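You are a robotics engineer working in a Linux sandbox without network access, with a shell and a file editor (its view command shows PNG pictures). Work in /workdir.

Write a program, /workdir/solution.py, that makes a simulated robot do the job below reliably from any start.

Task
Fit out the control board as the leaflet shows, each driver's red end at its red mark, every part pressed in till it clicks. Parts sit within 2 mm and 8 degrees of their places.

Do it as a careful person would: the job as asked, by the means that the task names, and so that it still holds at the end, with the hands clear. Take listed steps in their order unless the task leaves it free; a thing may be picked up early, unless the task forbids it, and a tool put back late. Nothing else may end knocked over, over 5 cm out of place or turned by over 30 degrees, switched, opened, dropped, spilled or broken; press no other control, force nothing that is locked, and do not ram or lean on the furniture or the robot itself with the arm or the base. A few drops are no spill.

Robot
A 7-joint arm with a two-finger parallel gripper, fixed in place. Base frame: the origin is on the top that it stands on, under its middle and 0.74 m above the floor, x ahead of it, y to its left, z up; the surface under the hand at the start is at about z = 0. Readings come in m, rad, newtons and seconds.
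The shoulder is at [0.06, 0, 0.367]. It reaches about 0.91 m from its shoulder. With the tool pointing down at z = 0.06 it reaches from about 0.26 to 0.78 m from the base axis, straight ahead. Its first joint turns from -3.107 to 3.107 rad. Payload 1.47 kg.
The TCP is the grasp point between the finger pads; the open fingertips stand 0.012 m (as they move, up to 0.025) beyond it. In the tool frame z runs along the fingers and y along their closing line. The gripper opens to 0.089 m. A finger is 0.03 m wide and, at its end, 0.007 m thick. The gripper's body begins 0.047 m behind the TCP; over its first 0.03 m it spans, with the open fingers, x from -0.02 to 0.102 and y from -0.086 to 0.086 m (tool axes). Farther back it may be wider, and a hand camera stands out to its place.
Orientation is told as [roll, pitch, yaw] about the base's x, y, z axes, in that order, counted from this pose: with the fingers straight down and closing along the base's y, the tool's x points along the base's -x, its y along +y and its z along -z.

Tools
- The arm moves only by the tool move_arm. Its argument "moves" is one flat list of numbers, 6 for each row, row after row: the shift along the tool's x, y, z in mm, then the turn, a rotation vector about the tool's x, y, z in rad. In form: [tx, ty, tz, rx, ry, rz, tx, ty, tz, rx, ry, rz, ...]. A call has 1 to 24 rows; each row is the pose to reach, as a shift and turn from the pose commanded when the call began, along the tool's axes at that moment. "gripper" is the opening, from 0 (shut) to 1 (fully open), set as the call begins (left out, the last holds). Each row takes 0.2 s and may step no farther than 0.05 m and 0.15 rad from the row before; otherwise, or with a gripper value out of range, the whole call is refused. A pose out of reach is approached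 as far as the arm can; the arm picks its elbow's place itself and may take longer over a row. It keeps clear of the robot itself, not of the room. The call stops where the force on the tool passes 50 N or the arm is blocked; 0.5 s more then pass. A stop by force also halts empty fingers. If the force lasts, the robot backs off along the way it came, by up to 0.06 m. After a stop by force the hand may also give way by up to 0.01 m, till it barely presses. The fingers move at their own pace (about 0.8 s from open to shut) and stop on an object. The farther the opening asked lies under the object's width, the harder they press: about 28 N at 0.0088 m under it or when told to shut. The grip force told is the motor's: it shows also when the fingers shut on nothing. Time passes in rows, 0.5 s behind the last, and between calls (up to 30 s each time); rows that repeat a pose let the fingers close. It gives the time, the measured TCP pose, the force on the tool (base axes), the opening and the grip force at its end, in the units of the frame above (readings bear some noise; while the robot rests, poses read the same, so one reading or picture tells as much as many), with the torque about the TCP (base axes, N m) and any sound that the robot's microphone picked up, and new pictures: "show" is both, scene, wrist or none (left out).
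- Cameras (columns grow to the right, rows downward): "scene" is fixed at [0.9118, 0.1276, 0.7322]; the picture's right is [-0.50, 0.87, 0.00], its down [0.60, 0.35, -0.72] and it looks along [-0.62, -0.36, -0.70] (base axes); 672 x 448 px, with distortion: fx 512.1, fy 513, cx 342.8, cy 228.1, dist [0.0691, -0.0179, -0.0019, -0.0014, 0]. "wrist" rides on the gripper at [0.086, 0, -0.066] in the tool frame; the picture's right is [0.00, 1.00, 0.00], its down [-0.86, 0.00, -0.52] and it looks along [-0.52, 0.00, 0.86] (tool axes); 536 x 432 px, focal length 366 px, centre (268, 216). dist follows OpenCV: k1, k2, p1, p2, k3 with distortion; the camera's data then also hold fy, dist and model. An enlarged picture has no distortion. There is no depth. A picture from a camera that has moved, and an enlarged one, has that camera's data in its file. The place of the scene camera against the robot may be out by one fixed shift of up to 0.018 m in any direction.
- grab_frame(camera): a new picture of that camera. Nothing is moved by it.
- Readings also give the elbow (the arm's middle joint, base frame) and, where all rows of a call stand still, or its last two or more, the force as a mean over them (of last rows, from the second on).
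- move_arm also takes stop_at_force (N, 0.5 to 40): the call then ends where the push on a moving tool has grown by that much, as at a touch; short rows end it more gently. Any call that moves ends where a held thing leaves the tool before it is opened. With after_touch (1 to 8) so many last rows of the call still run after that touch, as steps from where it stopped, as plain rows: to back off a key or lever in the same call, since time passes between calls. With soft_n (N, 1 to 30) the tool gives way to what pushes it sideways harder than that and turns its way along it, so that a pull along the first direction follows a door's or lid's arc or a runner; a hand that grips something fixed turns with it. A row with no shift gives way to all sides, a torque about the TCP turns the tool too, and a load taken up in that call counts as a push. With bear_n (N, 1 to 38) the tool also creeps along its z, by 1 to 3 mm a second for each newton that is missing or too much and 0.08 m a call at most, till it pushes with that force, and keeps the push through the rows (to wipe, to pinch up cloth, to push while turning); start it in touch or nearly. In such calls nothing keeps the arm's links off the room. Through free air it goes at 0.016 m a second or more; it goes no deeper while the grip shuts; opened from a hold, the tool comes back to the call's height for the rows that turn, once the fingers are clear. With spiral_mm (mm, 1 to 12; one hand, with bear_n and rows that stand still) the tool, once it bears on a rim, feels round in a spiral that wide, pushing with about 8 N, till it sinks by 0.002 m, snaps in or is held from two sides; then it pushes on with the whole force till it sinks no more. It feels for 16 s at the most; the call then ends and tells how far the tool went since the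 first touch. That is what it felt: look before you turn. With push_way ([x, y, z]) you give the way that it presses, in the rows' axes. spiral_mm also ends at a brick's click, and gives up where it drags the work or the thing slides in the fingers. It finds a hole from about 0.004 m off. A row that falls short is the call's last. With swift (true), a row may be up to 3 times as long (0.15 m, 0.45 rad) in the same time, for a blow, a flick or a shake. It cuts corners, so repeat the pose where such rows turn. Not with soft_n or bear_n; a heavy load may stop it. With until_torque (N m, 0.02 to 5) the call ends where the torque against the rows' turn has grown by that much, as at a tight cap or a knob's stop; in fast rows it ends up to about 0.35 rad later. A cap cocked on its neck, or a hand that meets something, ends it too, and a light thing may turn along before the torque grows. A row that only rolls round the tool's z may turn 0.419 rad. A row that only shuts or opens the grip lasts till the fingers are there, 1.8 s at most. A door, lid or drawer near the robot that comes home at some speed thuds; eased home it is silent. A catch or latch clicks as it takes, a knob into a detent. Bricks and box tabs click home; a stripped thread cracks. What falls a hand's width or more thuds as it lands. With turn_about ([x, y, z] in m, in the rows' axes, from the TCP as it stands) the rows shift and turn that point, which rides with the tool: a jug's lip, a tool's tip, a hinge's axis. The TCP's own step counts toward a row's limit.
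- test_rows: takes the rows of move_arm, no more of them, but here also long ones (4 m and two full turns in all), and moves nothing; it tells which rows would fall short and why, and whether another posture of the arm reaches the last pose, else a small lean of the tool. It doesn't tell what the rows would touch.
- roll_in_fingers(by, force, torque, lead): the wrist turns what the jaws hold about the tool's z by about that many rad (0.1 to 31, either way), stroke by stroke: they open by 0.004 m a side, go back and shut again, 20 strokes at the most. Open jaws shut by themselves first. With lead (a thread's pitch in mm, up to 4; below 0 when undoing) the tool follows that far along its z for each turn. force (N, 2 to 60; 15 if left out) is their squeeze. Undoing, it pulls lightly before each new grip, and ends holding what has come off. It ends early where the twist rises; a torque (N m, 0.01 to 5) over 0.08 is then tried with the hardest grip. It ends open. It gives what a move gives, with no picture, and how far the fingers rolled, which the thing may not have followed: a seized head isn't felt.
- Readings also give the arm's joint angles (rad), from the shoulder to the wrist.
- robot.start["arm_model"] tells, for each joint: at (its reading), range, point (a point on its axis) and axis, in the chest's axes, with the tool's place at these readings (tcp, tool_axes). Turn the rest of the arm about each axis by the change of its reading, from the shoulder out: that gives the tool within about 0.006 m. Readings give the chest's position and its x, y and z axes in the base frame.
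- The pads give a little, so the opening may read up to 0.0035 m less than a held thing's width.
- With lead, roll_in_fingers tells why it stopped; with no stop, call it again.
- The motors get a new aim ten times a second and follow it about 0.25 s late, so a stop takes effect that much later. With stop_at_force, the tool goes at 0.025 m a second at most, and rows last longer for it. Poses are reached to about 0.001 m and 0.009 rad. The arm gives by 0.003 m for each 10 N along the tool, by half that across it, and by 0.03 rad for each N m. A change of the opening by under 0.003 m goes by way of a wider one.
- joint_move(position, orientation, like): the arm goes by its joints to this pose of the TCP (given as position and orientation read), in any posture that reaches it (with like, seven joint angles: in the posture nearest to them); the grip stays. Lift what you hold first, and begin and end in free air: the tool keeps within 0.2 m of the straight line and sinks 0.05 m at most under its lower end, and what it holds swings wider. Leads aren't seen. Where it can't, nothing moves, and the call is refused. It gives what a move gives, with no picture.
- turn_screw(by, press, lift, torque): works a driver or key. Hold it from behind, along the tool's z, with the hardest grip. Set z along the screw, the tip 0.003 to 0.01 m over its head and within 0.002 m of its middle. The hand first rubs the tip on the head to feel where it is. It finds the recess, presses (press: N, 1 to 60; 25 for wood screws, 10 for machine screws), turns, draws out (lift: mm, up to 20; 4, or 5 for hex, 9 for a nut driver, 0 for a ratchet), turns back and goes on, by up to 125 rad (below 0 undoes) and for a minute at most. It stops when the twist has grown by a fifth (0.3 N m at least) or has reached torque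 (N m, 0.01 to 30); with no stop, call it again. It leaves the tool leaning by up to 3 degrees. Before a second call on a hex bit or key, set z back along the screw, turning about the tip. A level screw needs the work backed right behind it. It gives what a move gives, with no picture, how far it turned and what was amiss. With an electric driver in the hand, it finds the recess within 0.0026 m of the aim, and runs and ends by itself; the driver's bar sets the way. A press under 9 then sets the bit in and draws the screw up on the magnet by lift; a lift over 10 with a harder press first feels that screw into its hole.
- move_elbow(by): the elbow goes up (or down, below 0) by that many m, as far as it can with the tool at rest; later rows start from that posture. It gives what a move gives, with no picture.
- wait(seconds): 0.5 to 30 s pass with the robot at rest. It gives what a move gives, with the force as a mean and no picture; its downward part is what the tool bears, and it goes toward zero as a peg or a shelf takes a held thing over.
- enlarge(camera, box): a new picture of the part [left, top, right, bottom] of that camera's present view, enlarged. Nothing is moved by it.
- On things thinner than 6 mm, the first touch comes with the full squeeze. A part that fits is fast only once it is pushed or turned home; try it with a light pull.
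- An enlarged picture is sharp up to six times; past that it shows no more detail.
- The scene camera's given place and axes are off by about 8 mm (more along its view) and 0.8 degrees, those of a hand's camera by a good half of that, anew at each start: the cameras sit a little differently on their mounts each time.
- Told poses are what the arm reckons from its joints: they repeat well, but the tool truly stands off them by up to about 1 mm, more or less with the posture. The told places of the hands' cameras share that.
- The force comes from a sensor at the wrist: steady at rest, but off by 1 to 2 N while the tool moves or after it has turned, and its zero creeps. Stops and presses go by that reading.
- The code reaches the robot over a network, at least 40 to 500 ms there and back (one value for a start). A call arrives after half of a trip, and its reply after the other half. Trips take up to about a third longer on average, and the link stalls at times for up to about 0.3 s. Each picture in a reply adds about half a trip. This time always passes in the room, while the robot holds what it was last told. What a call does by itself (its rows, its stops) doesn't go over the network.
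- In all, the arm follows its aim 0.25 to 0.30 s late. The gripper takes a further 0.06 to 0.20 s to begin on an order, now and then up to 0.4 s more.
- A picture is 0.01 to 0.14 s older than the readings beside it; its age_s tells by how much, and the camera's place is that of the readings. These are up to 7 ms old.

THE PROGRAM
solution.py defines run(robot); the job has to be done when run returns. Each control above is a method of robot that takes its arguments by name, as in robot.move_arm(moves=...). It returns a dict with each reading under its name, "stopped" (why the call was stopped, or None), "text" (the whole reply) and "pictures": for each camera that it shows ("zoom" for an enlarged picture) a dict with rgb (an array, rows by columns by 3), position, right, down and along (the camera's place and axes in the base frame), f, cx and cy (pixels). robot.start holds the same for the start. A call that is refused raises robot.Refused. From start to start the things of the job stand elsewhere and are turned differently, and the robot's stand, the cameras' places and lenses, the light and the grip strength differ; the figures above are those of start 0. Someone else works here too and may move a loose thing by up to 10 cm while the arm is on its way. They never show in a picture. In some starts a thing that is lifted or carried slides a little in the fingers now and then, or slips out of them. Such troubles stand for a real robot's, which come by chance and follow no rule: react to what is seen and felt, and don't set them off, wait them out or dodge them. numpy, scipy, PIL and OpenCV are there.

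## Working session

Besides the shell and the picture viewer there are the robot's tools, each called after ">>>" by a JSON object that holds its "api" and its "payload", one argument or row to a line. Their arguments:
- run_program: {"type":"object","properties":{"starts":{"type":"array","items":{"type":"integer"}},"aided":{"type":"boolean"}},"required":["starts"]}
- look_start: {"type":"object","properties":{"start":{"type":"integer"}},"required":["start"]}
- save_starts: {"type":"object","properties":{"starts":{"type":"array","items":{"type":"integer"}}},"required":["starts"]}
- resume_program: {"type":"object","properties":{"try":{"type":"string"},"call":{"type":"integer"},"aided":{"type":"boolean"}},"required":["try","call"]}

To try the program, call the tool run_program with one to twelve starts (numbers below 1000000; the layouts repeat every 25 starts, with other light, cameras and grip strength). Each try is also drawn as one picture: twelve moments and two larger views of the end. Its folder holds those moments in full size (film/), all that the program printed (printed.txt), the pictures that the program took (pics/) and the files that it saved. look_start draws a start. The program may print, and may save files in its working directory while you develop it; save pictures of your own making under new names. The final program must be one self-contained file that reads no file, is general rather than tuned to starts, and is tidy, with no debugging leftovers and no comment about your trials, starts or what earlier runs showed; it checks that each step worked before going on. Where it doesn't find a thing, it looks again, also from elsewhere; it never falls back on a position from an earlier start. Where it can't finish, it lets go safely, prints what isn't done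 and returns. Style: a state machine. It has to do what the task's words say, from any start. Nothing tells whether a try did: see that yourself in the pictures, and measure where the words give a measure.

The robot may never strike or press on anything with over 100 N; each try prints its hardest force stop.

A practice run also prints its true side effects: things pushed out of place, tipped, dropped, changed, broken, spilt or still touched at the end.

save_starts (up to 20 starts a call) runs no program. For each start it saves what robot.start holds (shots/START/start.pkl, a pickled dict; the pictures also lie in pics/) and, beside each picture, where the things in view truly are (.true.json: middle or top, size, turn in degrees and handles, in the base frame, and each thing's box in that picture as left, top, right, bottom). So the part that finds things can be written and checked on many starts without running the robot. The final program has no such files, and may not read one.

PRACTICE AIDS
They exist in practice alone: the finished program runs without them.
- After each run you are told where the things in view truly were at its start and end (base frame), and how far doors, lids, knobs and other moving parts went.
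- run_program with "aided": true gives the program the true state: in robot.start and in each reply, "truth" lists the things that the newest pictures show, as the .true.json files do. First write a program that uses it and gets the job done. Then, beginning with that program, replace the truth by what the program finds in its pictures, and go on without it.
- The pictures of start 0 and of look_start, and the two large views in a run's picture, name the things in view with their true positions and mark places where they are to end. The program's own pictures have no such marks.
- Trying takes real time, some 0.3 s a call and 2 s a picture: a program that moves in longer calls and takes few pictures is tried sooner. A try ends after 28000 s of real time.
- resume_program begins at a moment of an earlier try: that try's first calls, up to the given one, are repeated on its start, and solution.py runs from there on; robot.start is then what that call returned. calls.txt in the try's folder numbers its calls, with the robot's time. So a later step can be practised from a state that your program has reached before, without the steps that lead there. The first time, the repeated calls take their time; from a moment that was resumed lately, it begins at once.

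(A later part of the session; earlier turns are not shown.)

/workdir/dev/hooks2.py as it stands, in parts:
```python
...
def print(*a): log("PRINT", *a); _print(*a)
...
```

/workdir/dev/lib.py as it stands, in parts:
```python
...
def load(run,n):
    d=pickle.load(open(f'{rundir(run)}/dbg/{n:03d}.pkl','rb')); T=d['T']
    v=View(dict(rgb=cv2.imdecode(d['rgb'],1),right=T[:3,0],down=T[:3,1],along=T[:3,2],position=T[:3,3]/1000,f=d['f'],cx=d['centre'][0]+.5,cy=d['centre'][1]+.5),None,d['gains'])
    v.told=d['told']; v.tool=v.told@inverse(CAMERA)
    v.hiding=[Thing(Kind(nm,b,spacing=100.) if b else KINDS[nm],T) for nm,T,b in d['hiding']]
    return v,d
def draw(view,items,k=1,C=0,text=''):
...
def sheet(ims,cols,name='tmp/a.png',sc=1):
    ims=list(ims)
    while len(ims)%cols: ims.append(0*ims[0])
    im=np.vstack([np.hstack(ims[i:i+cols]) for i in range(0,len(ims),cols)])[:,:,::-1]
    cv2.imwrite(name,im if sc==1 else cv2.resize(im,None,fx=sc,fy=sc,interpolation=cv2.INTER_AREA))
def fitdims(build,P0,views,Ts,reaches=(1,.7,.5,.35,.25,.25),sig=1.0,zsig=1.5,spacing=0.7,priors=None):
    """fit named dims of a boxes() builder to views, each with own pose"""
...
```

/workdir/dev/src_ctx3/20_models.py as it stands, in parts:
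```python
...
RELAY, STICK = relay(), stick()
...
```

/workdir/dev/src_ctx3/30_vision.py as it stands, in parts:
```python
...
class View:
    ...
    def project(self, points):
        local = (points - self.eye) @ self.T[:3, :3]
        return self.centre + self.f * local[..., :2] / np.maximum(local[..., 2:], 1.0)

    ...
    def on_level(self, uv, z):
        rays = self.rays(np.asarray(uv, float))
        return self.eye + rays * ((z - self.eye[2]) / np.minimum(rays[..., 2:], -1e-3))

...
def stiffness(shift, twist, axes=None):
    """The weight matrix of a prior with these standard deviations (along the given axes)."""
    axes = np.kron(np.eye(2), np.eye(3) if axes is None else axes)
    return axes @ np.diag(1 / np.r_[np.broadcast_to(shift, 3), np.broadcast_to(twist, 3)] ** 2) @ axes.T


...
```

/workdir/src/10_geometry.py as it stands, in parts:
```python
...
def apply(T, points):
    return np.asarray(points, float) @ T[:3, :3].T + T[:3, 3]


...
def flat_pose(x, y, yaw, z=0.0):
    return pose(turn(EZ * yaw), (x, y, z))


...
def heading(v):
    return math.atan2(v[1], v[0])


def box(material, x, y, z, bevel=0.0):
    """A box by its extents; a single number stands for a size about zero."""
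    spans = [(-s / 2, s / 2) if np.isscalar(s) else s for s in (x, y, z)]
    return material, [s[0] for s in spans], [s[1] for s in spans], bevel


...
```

View /workdir/tmp/a.png

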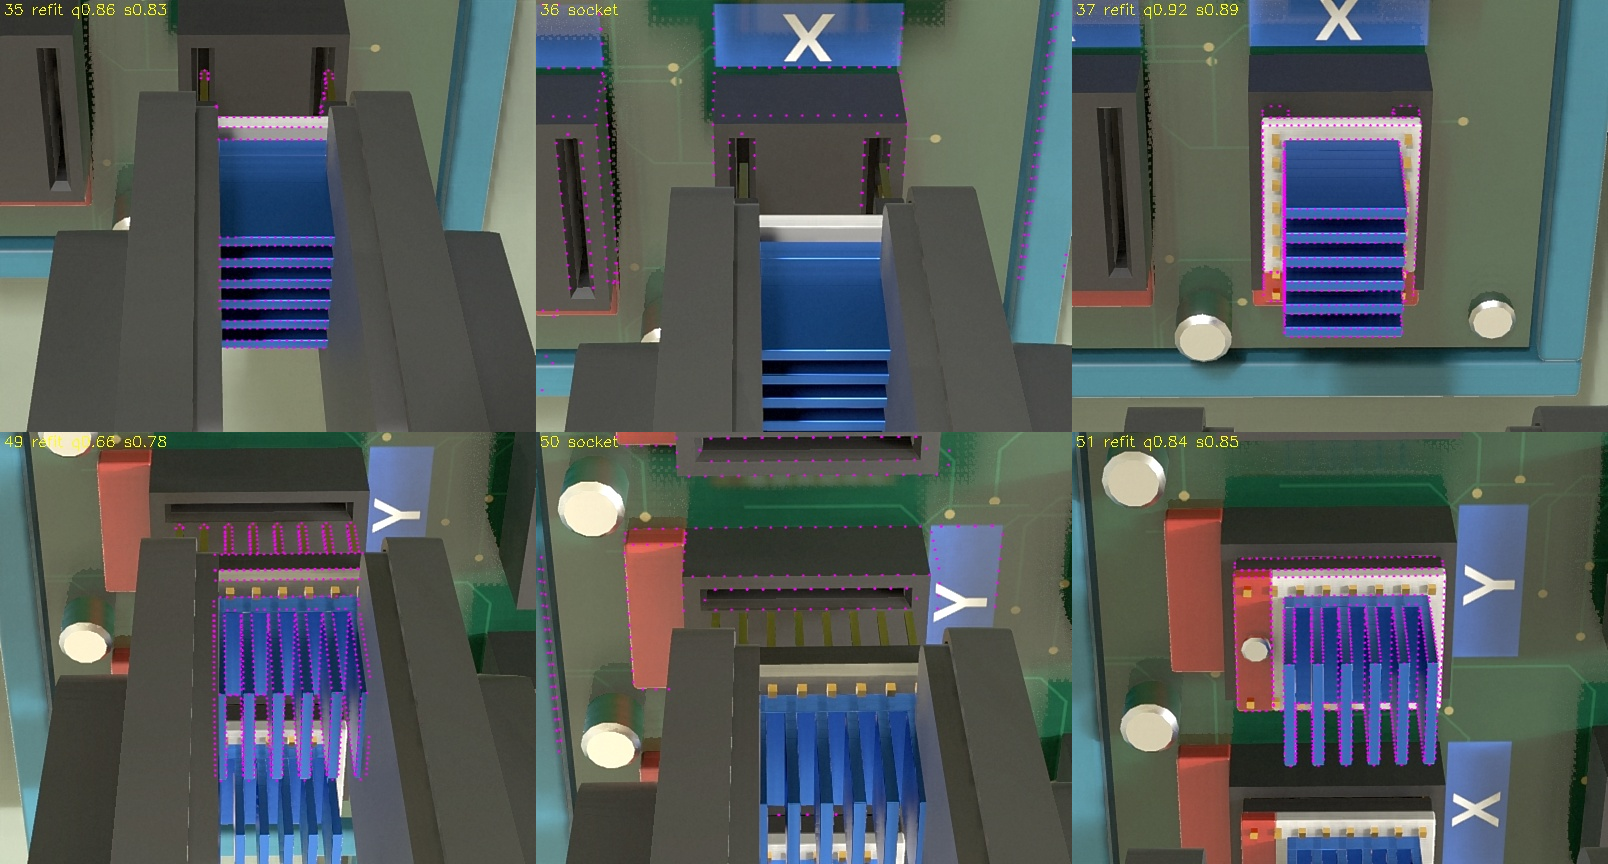

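```bash
cd /workdir && export OMP_NUM_THREADS=1 OPENBLAS_NUM_THREADS=1 && grep -h "id stick" runs/0{09,11,13,14}*/log.txt | cut -c1-140; grep -l "id stick" runs/*/log.txt; sed -n 30,48p dev/lib.py; grep -h -i "stick" shots/1/pics/*wrist*.true.json shots/1/*.true.json 2>/dev/null | head -3; python3 - <<'E'
import json,glob
for f in glob.glob('/workdir/shots/1/**/*.true.json',recursive=True):
    d=json.load(open(f))
    for t in (d if isinstance(d,list) else d.get('things',d)):
        if 'stick' in str(t) or 'relay' in str(t) : print(t)
E
```

```text
   29   #3 id stick mid [ 481.  -342.5   27. ] yaw 0 tilt 0 q 0.67 s 0.86 (free 0.66 0.81 low 4.5) rest d 378 2.3s
   63   #17 id stick mid [258.3 256.6  20.2] yaw 133 tilt 4 q 0.91 s 0.90 (free 0.91 0.90 low -2.0) FREE d 365 1.2s
   48   #16 id stick mid [258.1 256.1  21.3] yaw -47 tilt 4 q 0.88 s 0.85 (free 0.88 0.85 low -0.8) FREE d 364 1.1s
  139   #58 id stick mid [259.7 259.2  24.6] yaw 134 tilt 3 q 0.75 s 0.72 (free 0.75 0.72 low 2.4) FREE d 162 2.0s
   54   #16 id stick mid [257.9 256.6  19.2] yaw 132 tilt 4 q 0.74 s 0.66 (free 0.74 0.66 low -3.1) FREE d 367 1.3s
  116   #39 id stick mid [260.  259.5  22. ] yaw 133 tilt 0 q 0.76 s 0.76 (free 0.72 0.69 low 2.1) rest d 165 1.0s
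runs/009_start0/log.txt
runs/011_start1/log.txt
runs/013_start1/log.txt
runs/014_start1/log.txt
    for reach in reaches:
        sh=Shape(mk(p),spacing); H=np.eye(n)/sig**2; g=(p-p0)/sig**2; keep=[]
        dlo=[];dhi=[];db=[]
        for i in range(n):
            q=p.copy(); q[i]+=1e-3; B=mk(q); dlo.append((np.array([b[1] for b in B])-sh.lo)/1e-3); dhi.append((np.array([b[2] for b in B])-sh.hi)/1e-3); db.append((np.array([b[3] for b in B])-sh.bevel)/1e-3)
        dlo,dhi,db=map(np.array,(dlo,dhi,db))
        for k,v in enumerate(views):
            pr=stiffness((2,2,zsig),0.05,v.T[:3,:3]) if priors is None else priors[k]
            Ts[k]=T=fit_edges(sh,Ts[k],[v],pr,(reach,),T0[k],2000)[0]
            e=Edges(sh,T,v,2000)
            if len(e.index)<6: continue
            e.search(T,reach); r,J=e.linearised(T); b=sh.edge_box[e.index]; s=sh.share[e.index]
            dP=dlo[:,b]*(1-s)+dhi[:,b]*s+e.rounding*db[:,b,None]
            Jd=np.einsum('pnk,nk->np',dP,J[:,:3]@T[:3,:3]); w=0.1*e.weight/(max(e.reach/4,.5)**2+r**2)
            A=(J.T*w)@J+pr; Bm=(J.T*w)@Jd; gp=(J.T*w)@r+pr@difference(T,T0[k])
            H+=(Jd.T*w)@Jd-Bm.T@np.linalg.solve(A,Bm); g+=(Jd.T*w)@r-Bm.T@np.linalg.solve(A,gp)
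        p=p-np.linalg.solve(H,g)
    print({k:(round(float(a),2),round(float(s),2)) for k,a,s in zip(keys,p,np.sqrt(np.diag(np.linalg.inv(H))))})
    return Shape(mk(p),spacing),Ts
{"time_s": 0.0, "things": [{"name": "extruder driver", "centre": [0.161, 0.275, 0.012], "size": [0.015, 0.02, 0.023], "yaw": -88.0, "tilt": 0, "foot_top_z": [0.0, 0.023]}, {"name": "axis driver", "centre": [0.347, 0.219, 0.012], "size": [0.015, 0.02, 0.023], "yaw": -26.0, "tilt": 0, "foot_top_z": [0.0, 0.023], "box": [179, 100, 205, 125]}, {"name": "extruder driver", "centre": [0.287, 0.325, 0.012], "size": [0.015, 0.02, 0.023], "yaw": -148.0, "tilt": 0, "foot_top_z": [0.0, 0.023], "box": [292, 27, 321, 58]}, {"name": "axis driver", "centre": [0.224, 0.296, 0.02], "size": [0.015, 0.02, 0.023], "yaw": -46.0, "tilt": 0, "foot_top_z": [0.009, 0.032]}, {"name": "firmware stick", "centre": [0.26, 0.258, 0.027], "size": [0.018, 0.009, 0.044], "yaw": -46.0, "tilt": 0, "foot_top_z": [0.005, 0.049], "box": [211, 0, 237, 22]}, {"name": "narrow terminal plug", "centre": [0.294, -0.093, 0.01], "size": [0.013, 0.015, 0.02], "yaw": -119.0, "tilt": 0, "foot_top_z": [0.0, 0.02]}, {"name": "wide terminal plug", "centre": [0.34, -0.067, 0.01], "size": [0.023, 0.015, 0.02], "yaw": 80.0, "tilt": 0, "foot_top_z": [0.0, 0.02]}, {"name": "narrow terminal plug", "centre": [0.633, -0.072, 0.01], "size": [0.013, 0.015, 0.02], "yaw": -16.0, "tilt": 0, "foot_top_z": [0.0, 0.02], "box": [0, 316, 9, 334]}, {"name": "blade fuse", "centre": [0.648, -0.122, 0.002], "size": [0.019, 0.005, 0.019], "yaw": -155.0, "tilt": 87, "foot_top_z": [-0.001, 0.005]}, {"name": "bed relay", "centre": [0.449, 0.042, 0.012], "size": [0.029, 0.013, 0.023], "yaw": -94.0, "tilt": 0, "foot_top_z": [0.0, 0.023], "box": [20, 199, 57, 218]}, {"name":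 "blade fuse", "centre": [0.572, 0.058, 0.002], "size": [0.019, 0.005, 0.019], "yaw": 65.0, "tilt": 87, "foot_top_z": [-0.001, 0.005], "box": [78, 280, 96, 295]}, {"name": "control board leaflet", "centre": [0.477, 0.329, 0.133], "size": [0.42, 0.193, 0.265], "yaw": -43.0, "tilt": 0, "foot_top_z": [0.0, 0.265], "box": [130, 4, 536, 432]}, {"name": "module rack", "centre": [0.224, 0.296, 0.008], "size": [0.16, 0.038, 0.015], "yaw": -46.0, "tilt": 0, "foot_top_z": [0.0, 0.015], "box": [187, 0, 267, 51]}, {"name": "module rack", "centre": [0.11, 0.216, 0.008], "size": [0.16, 0.038, 0.015], "yaw": -45.0, "tilt": 0, "foot_top_z": [0.0, 0.015]}]}
{'name': 'firmware stick', 'centre': [0.26, 0.258, 0.027], 'size': [0.018, 0.009, 0.044], 'yaw': -46.0, 'tilt': 0, 'foot_top_z': [0.005, 0.049], 'box': [211, 0, 237, 22]}
{'name': 'bed relay', 'centre': [0.449, 0.042, 0.012], 'size': [0.029, 0.013, 0.023], 'yaw': -94.0, 'tilt': 0, 'foot_top_z': [0.0, 0.023], 'box': [20, 199, 57, 218]}
{'name': 'firmware stick', 'centre': [0.26, 0.258, 0.027], 'size': [0.018, 0.009, 0.044], 'yaw': -46.0, 'tilt': 0, 'foot_top_z': [0.005, 0.049], 'box': [204, 157, 216, 167]}
{'name': 'bed relay', 'centre': [0.449, 0.042, 0.012], 'size': [0.029, 0.013, 0.023], 'yaw': -94.0, 'tilt': 0, 'foot_top_z': [0.0, 0.023], 'box': [338, 173, 351, 188]}
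```

```bash
cd /workdir && export OMP_NUM_THREADS=1 OPENBLAS_NUM_THREADS=1 && python3 - <<'E'
exec(open('/workdir/dev/lib.py').read())
items=[(11,17),(13,16),(13,58),(14,16),(14,39),(9,3)]
vs=[load(r,n) for r,n in items]
sheet([draw(v,[(STICK.shape,d['pose'])],1) for v,d in vs],3)
E
```

```text
(no output)
```

View /workdir/tmp/a.png

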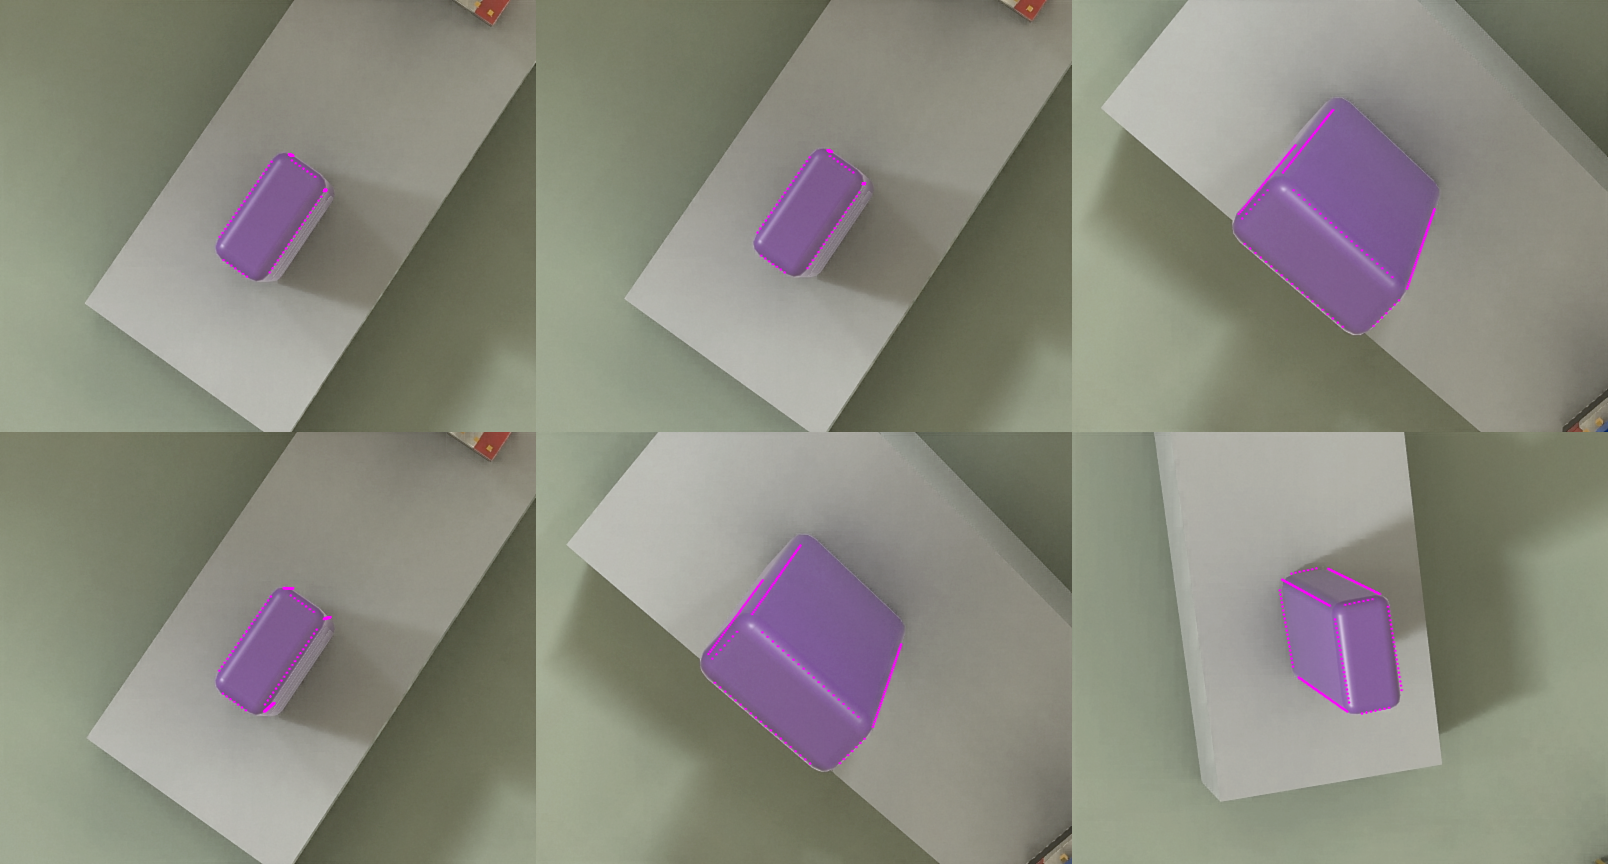

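```bash
cd /workdir && export OMP_NUM_THREADS=1 OPENBLAS_NUM_THREADS=1 && python3 - <<'E'
exec(open('/workdir/dev/lib.py').read())
items=[(11,17),(13,16),(13,58),(14,16),(14,39),(9,3)]
vs=[load(r,n) for r,n in items]
Ts=[]
for v,d in vs:
    v.hiding=[t for t in v.hiding if t.kind.name!='rack']
    T=d['pose']; top=apply(T,(0,0,34)); top=v.on_level(v.project(top),49)
    Ts.append(flat_pose(*top[:2],heading(T[:3,0]),15))
pri=[stiffness((2,2,0.2),(0.01,0.01,0.05))]*6
sh,Ts=fitdims(lambda p:[box("purple",p.w,p.d,(0,p.h),p.b)],dict(w=18,d=9,h=34,b=1.8),[v for v,d in vs],Ts,priors=pri,sig=0.7)
sheet([draw(v,[(sh,T)],2,C=240) for (v,d),T in zip(vs,Ts)],3)
for T in Ts: print(T[:3,3],T[2,:2])
E
```

```text
{'w': (17.54, 0.07), 'd': (8.81, 0.13), 'h': (34.18, 0.33), 'b': (1.99, 0.21)}
[259.84 257.59  15.  ] [-0.01 -0.  ]
[259.64 257.28  15.  ] [0.01 0.  ]
[258.49 257.51  14.94] [ 0. -0.]
[259.6 257.3  15. ] [-0. -0.]
[258.74 257.41  14.95] [ 0. -0.]
[ 480.88 -342.5    15.02] [ 0. -0.]
```

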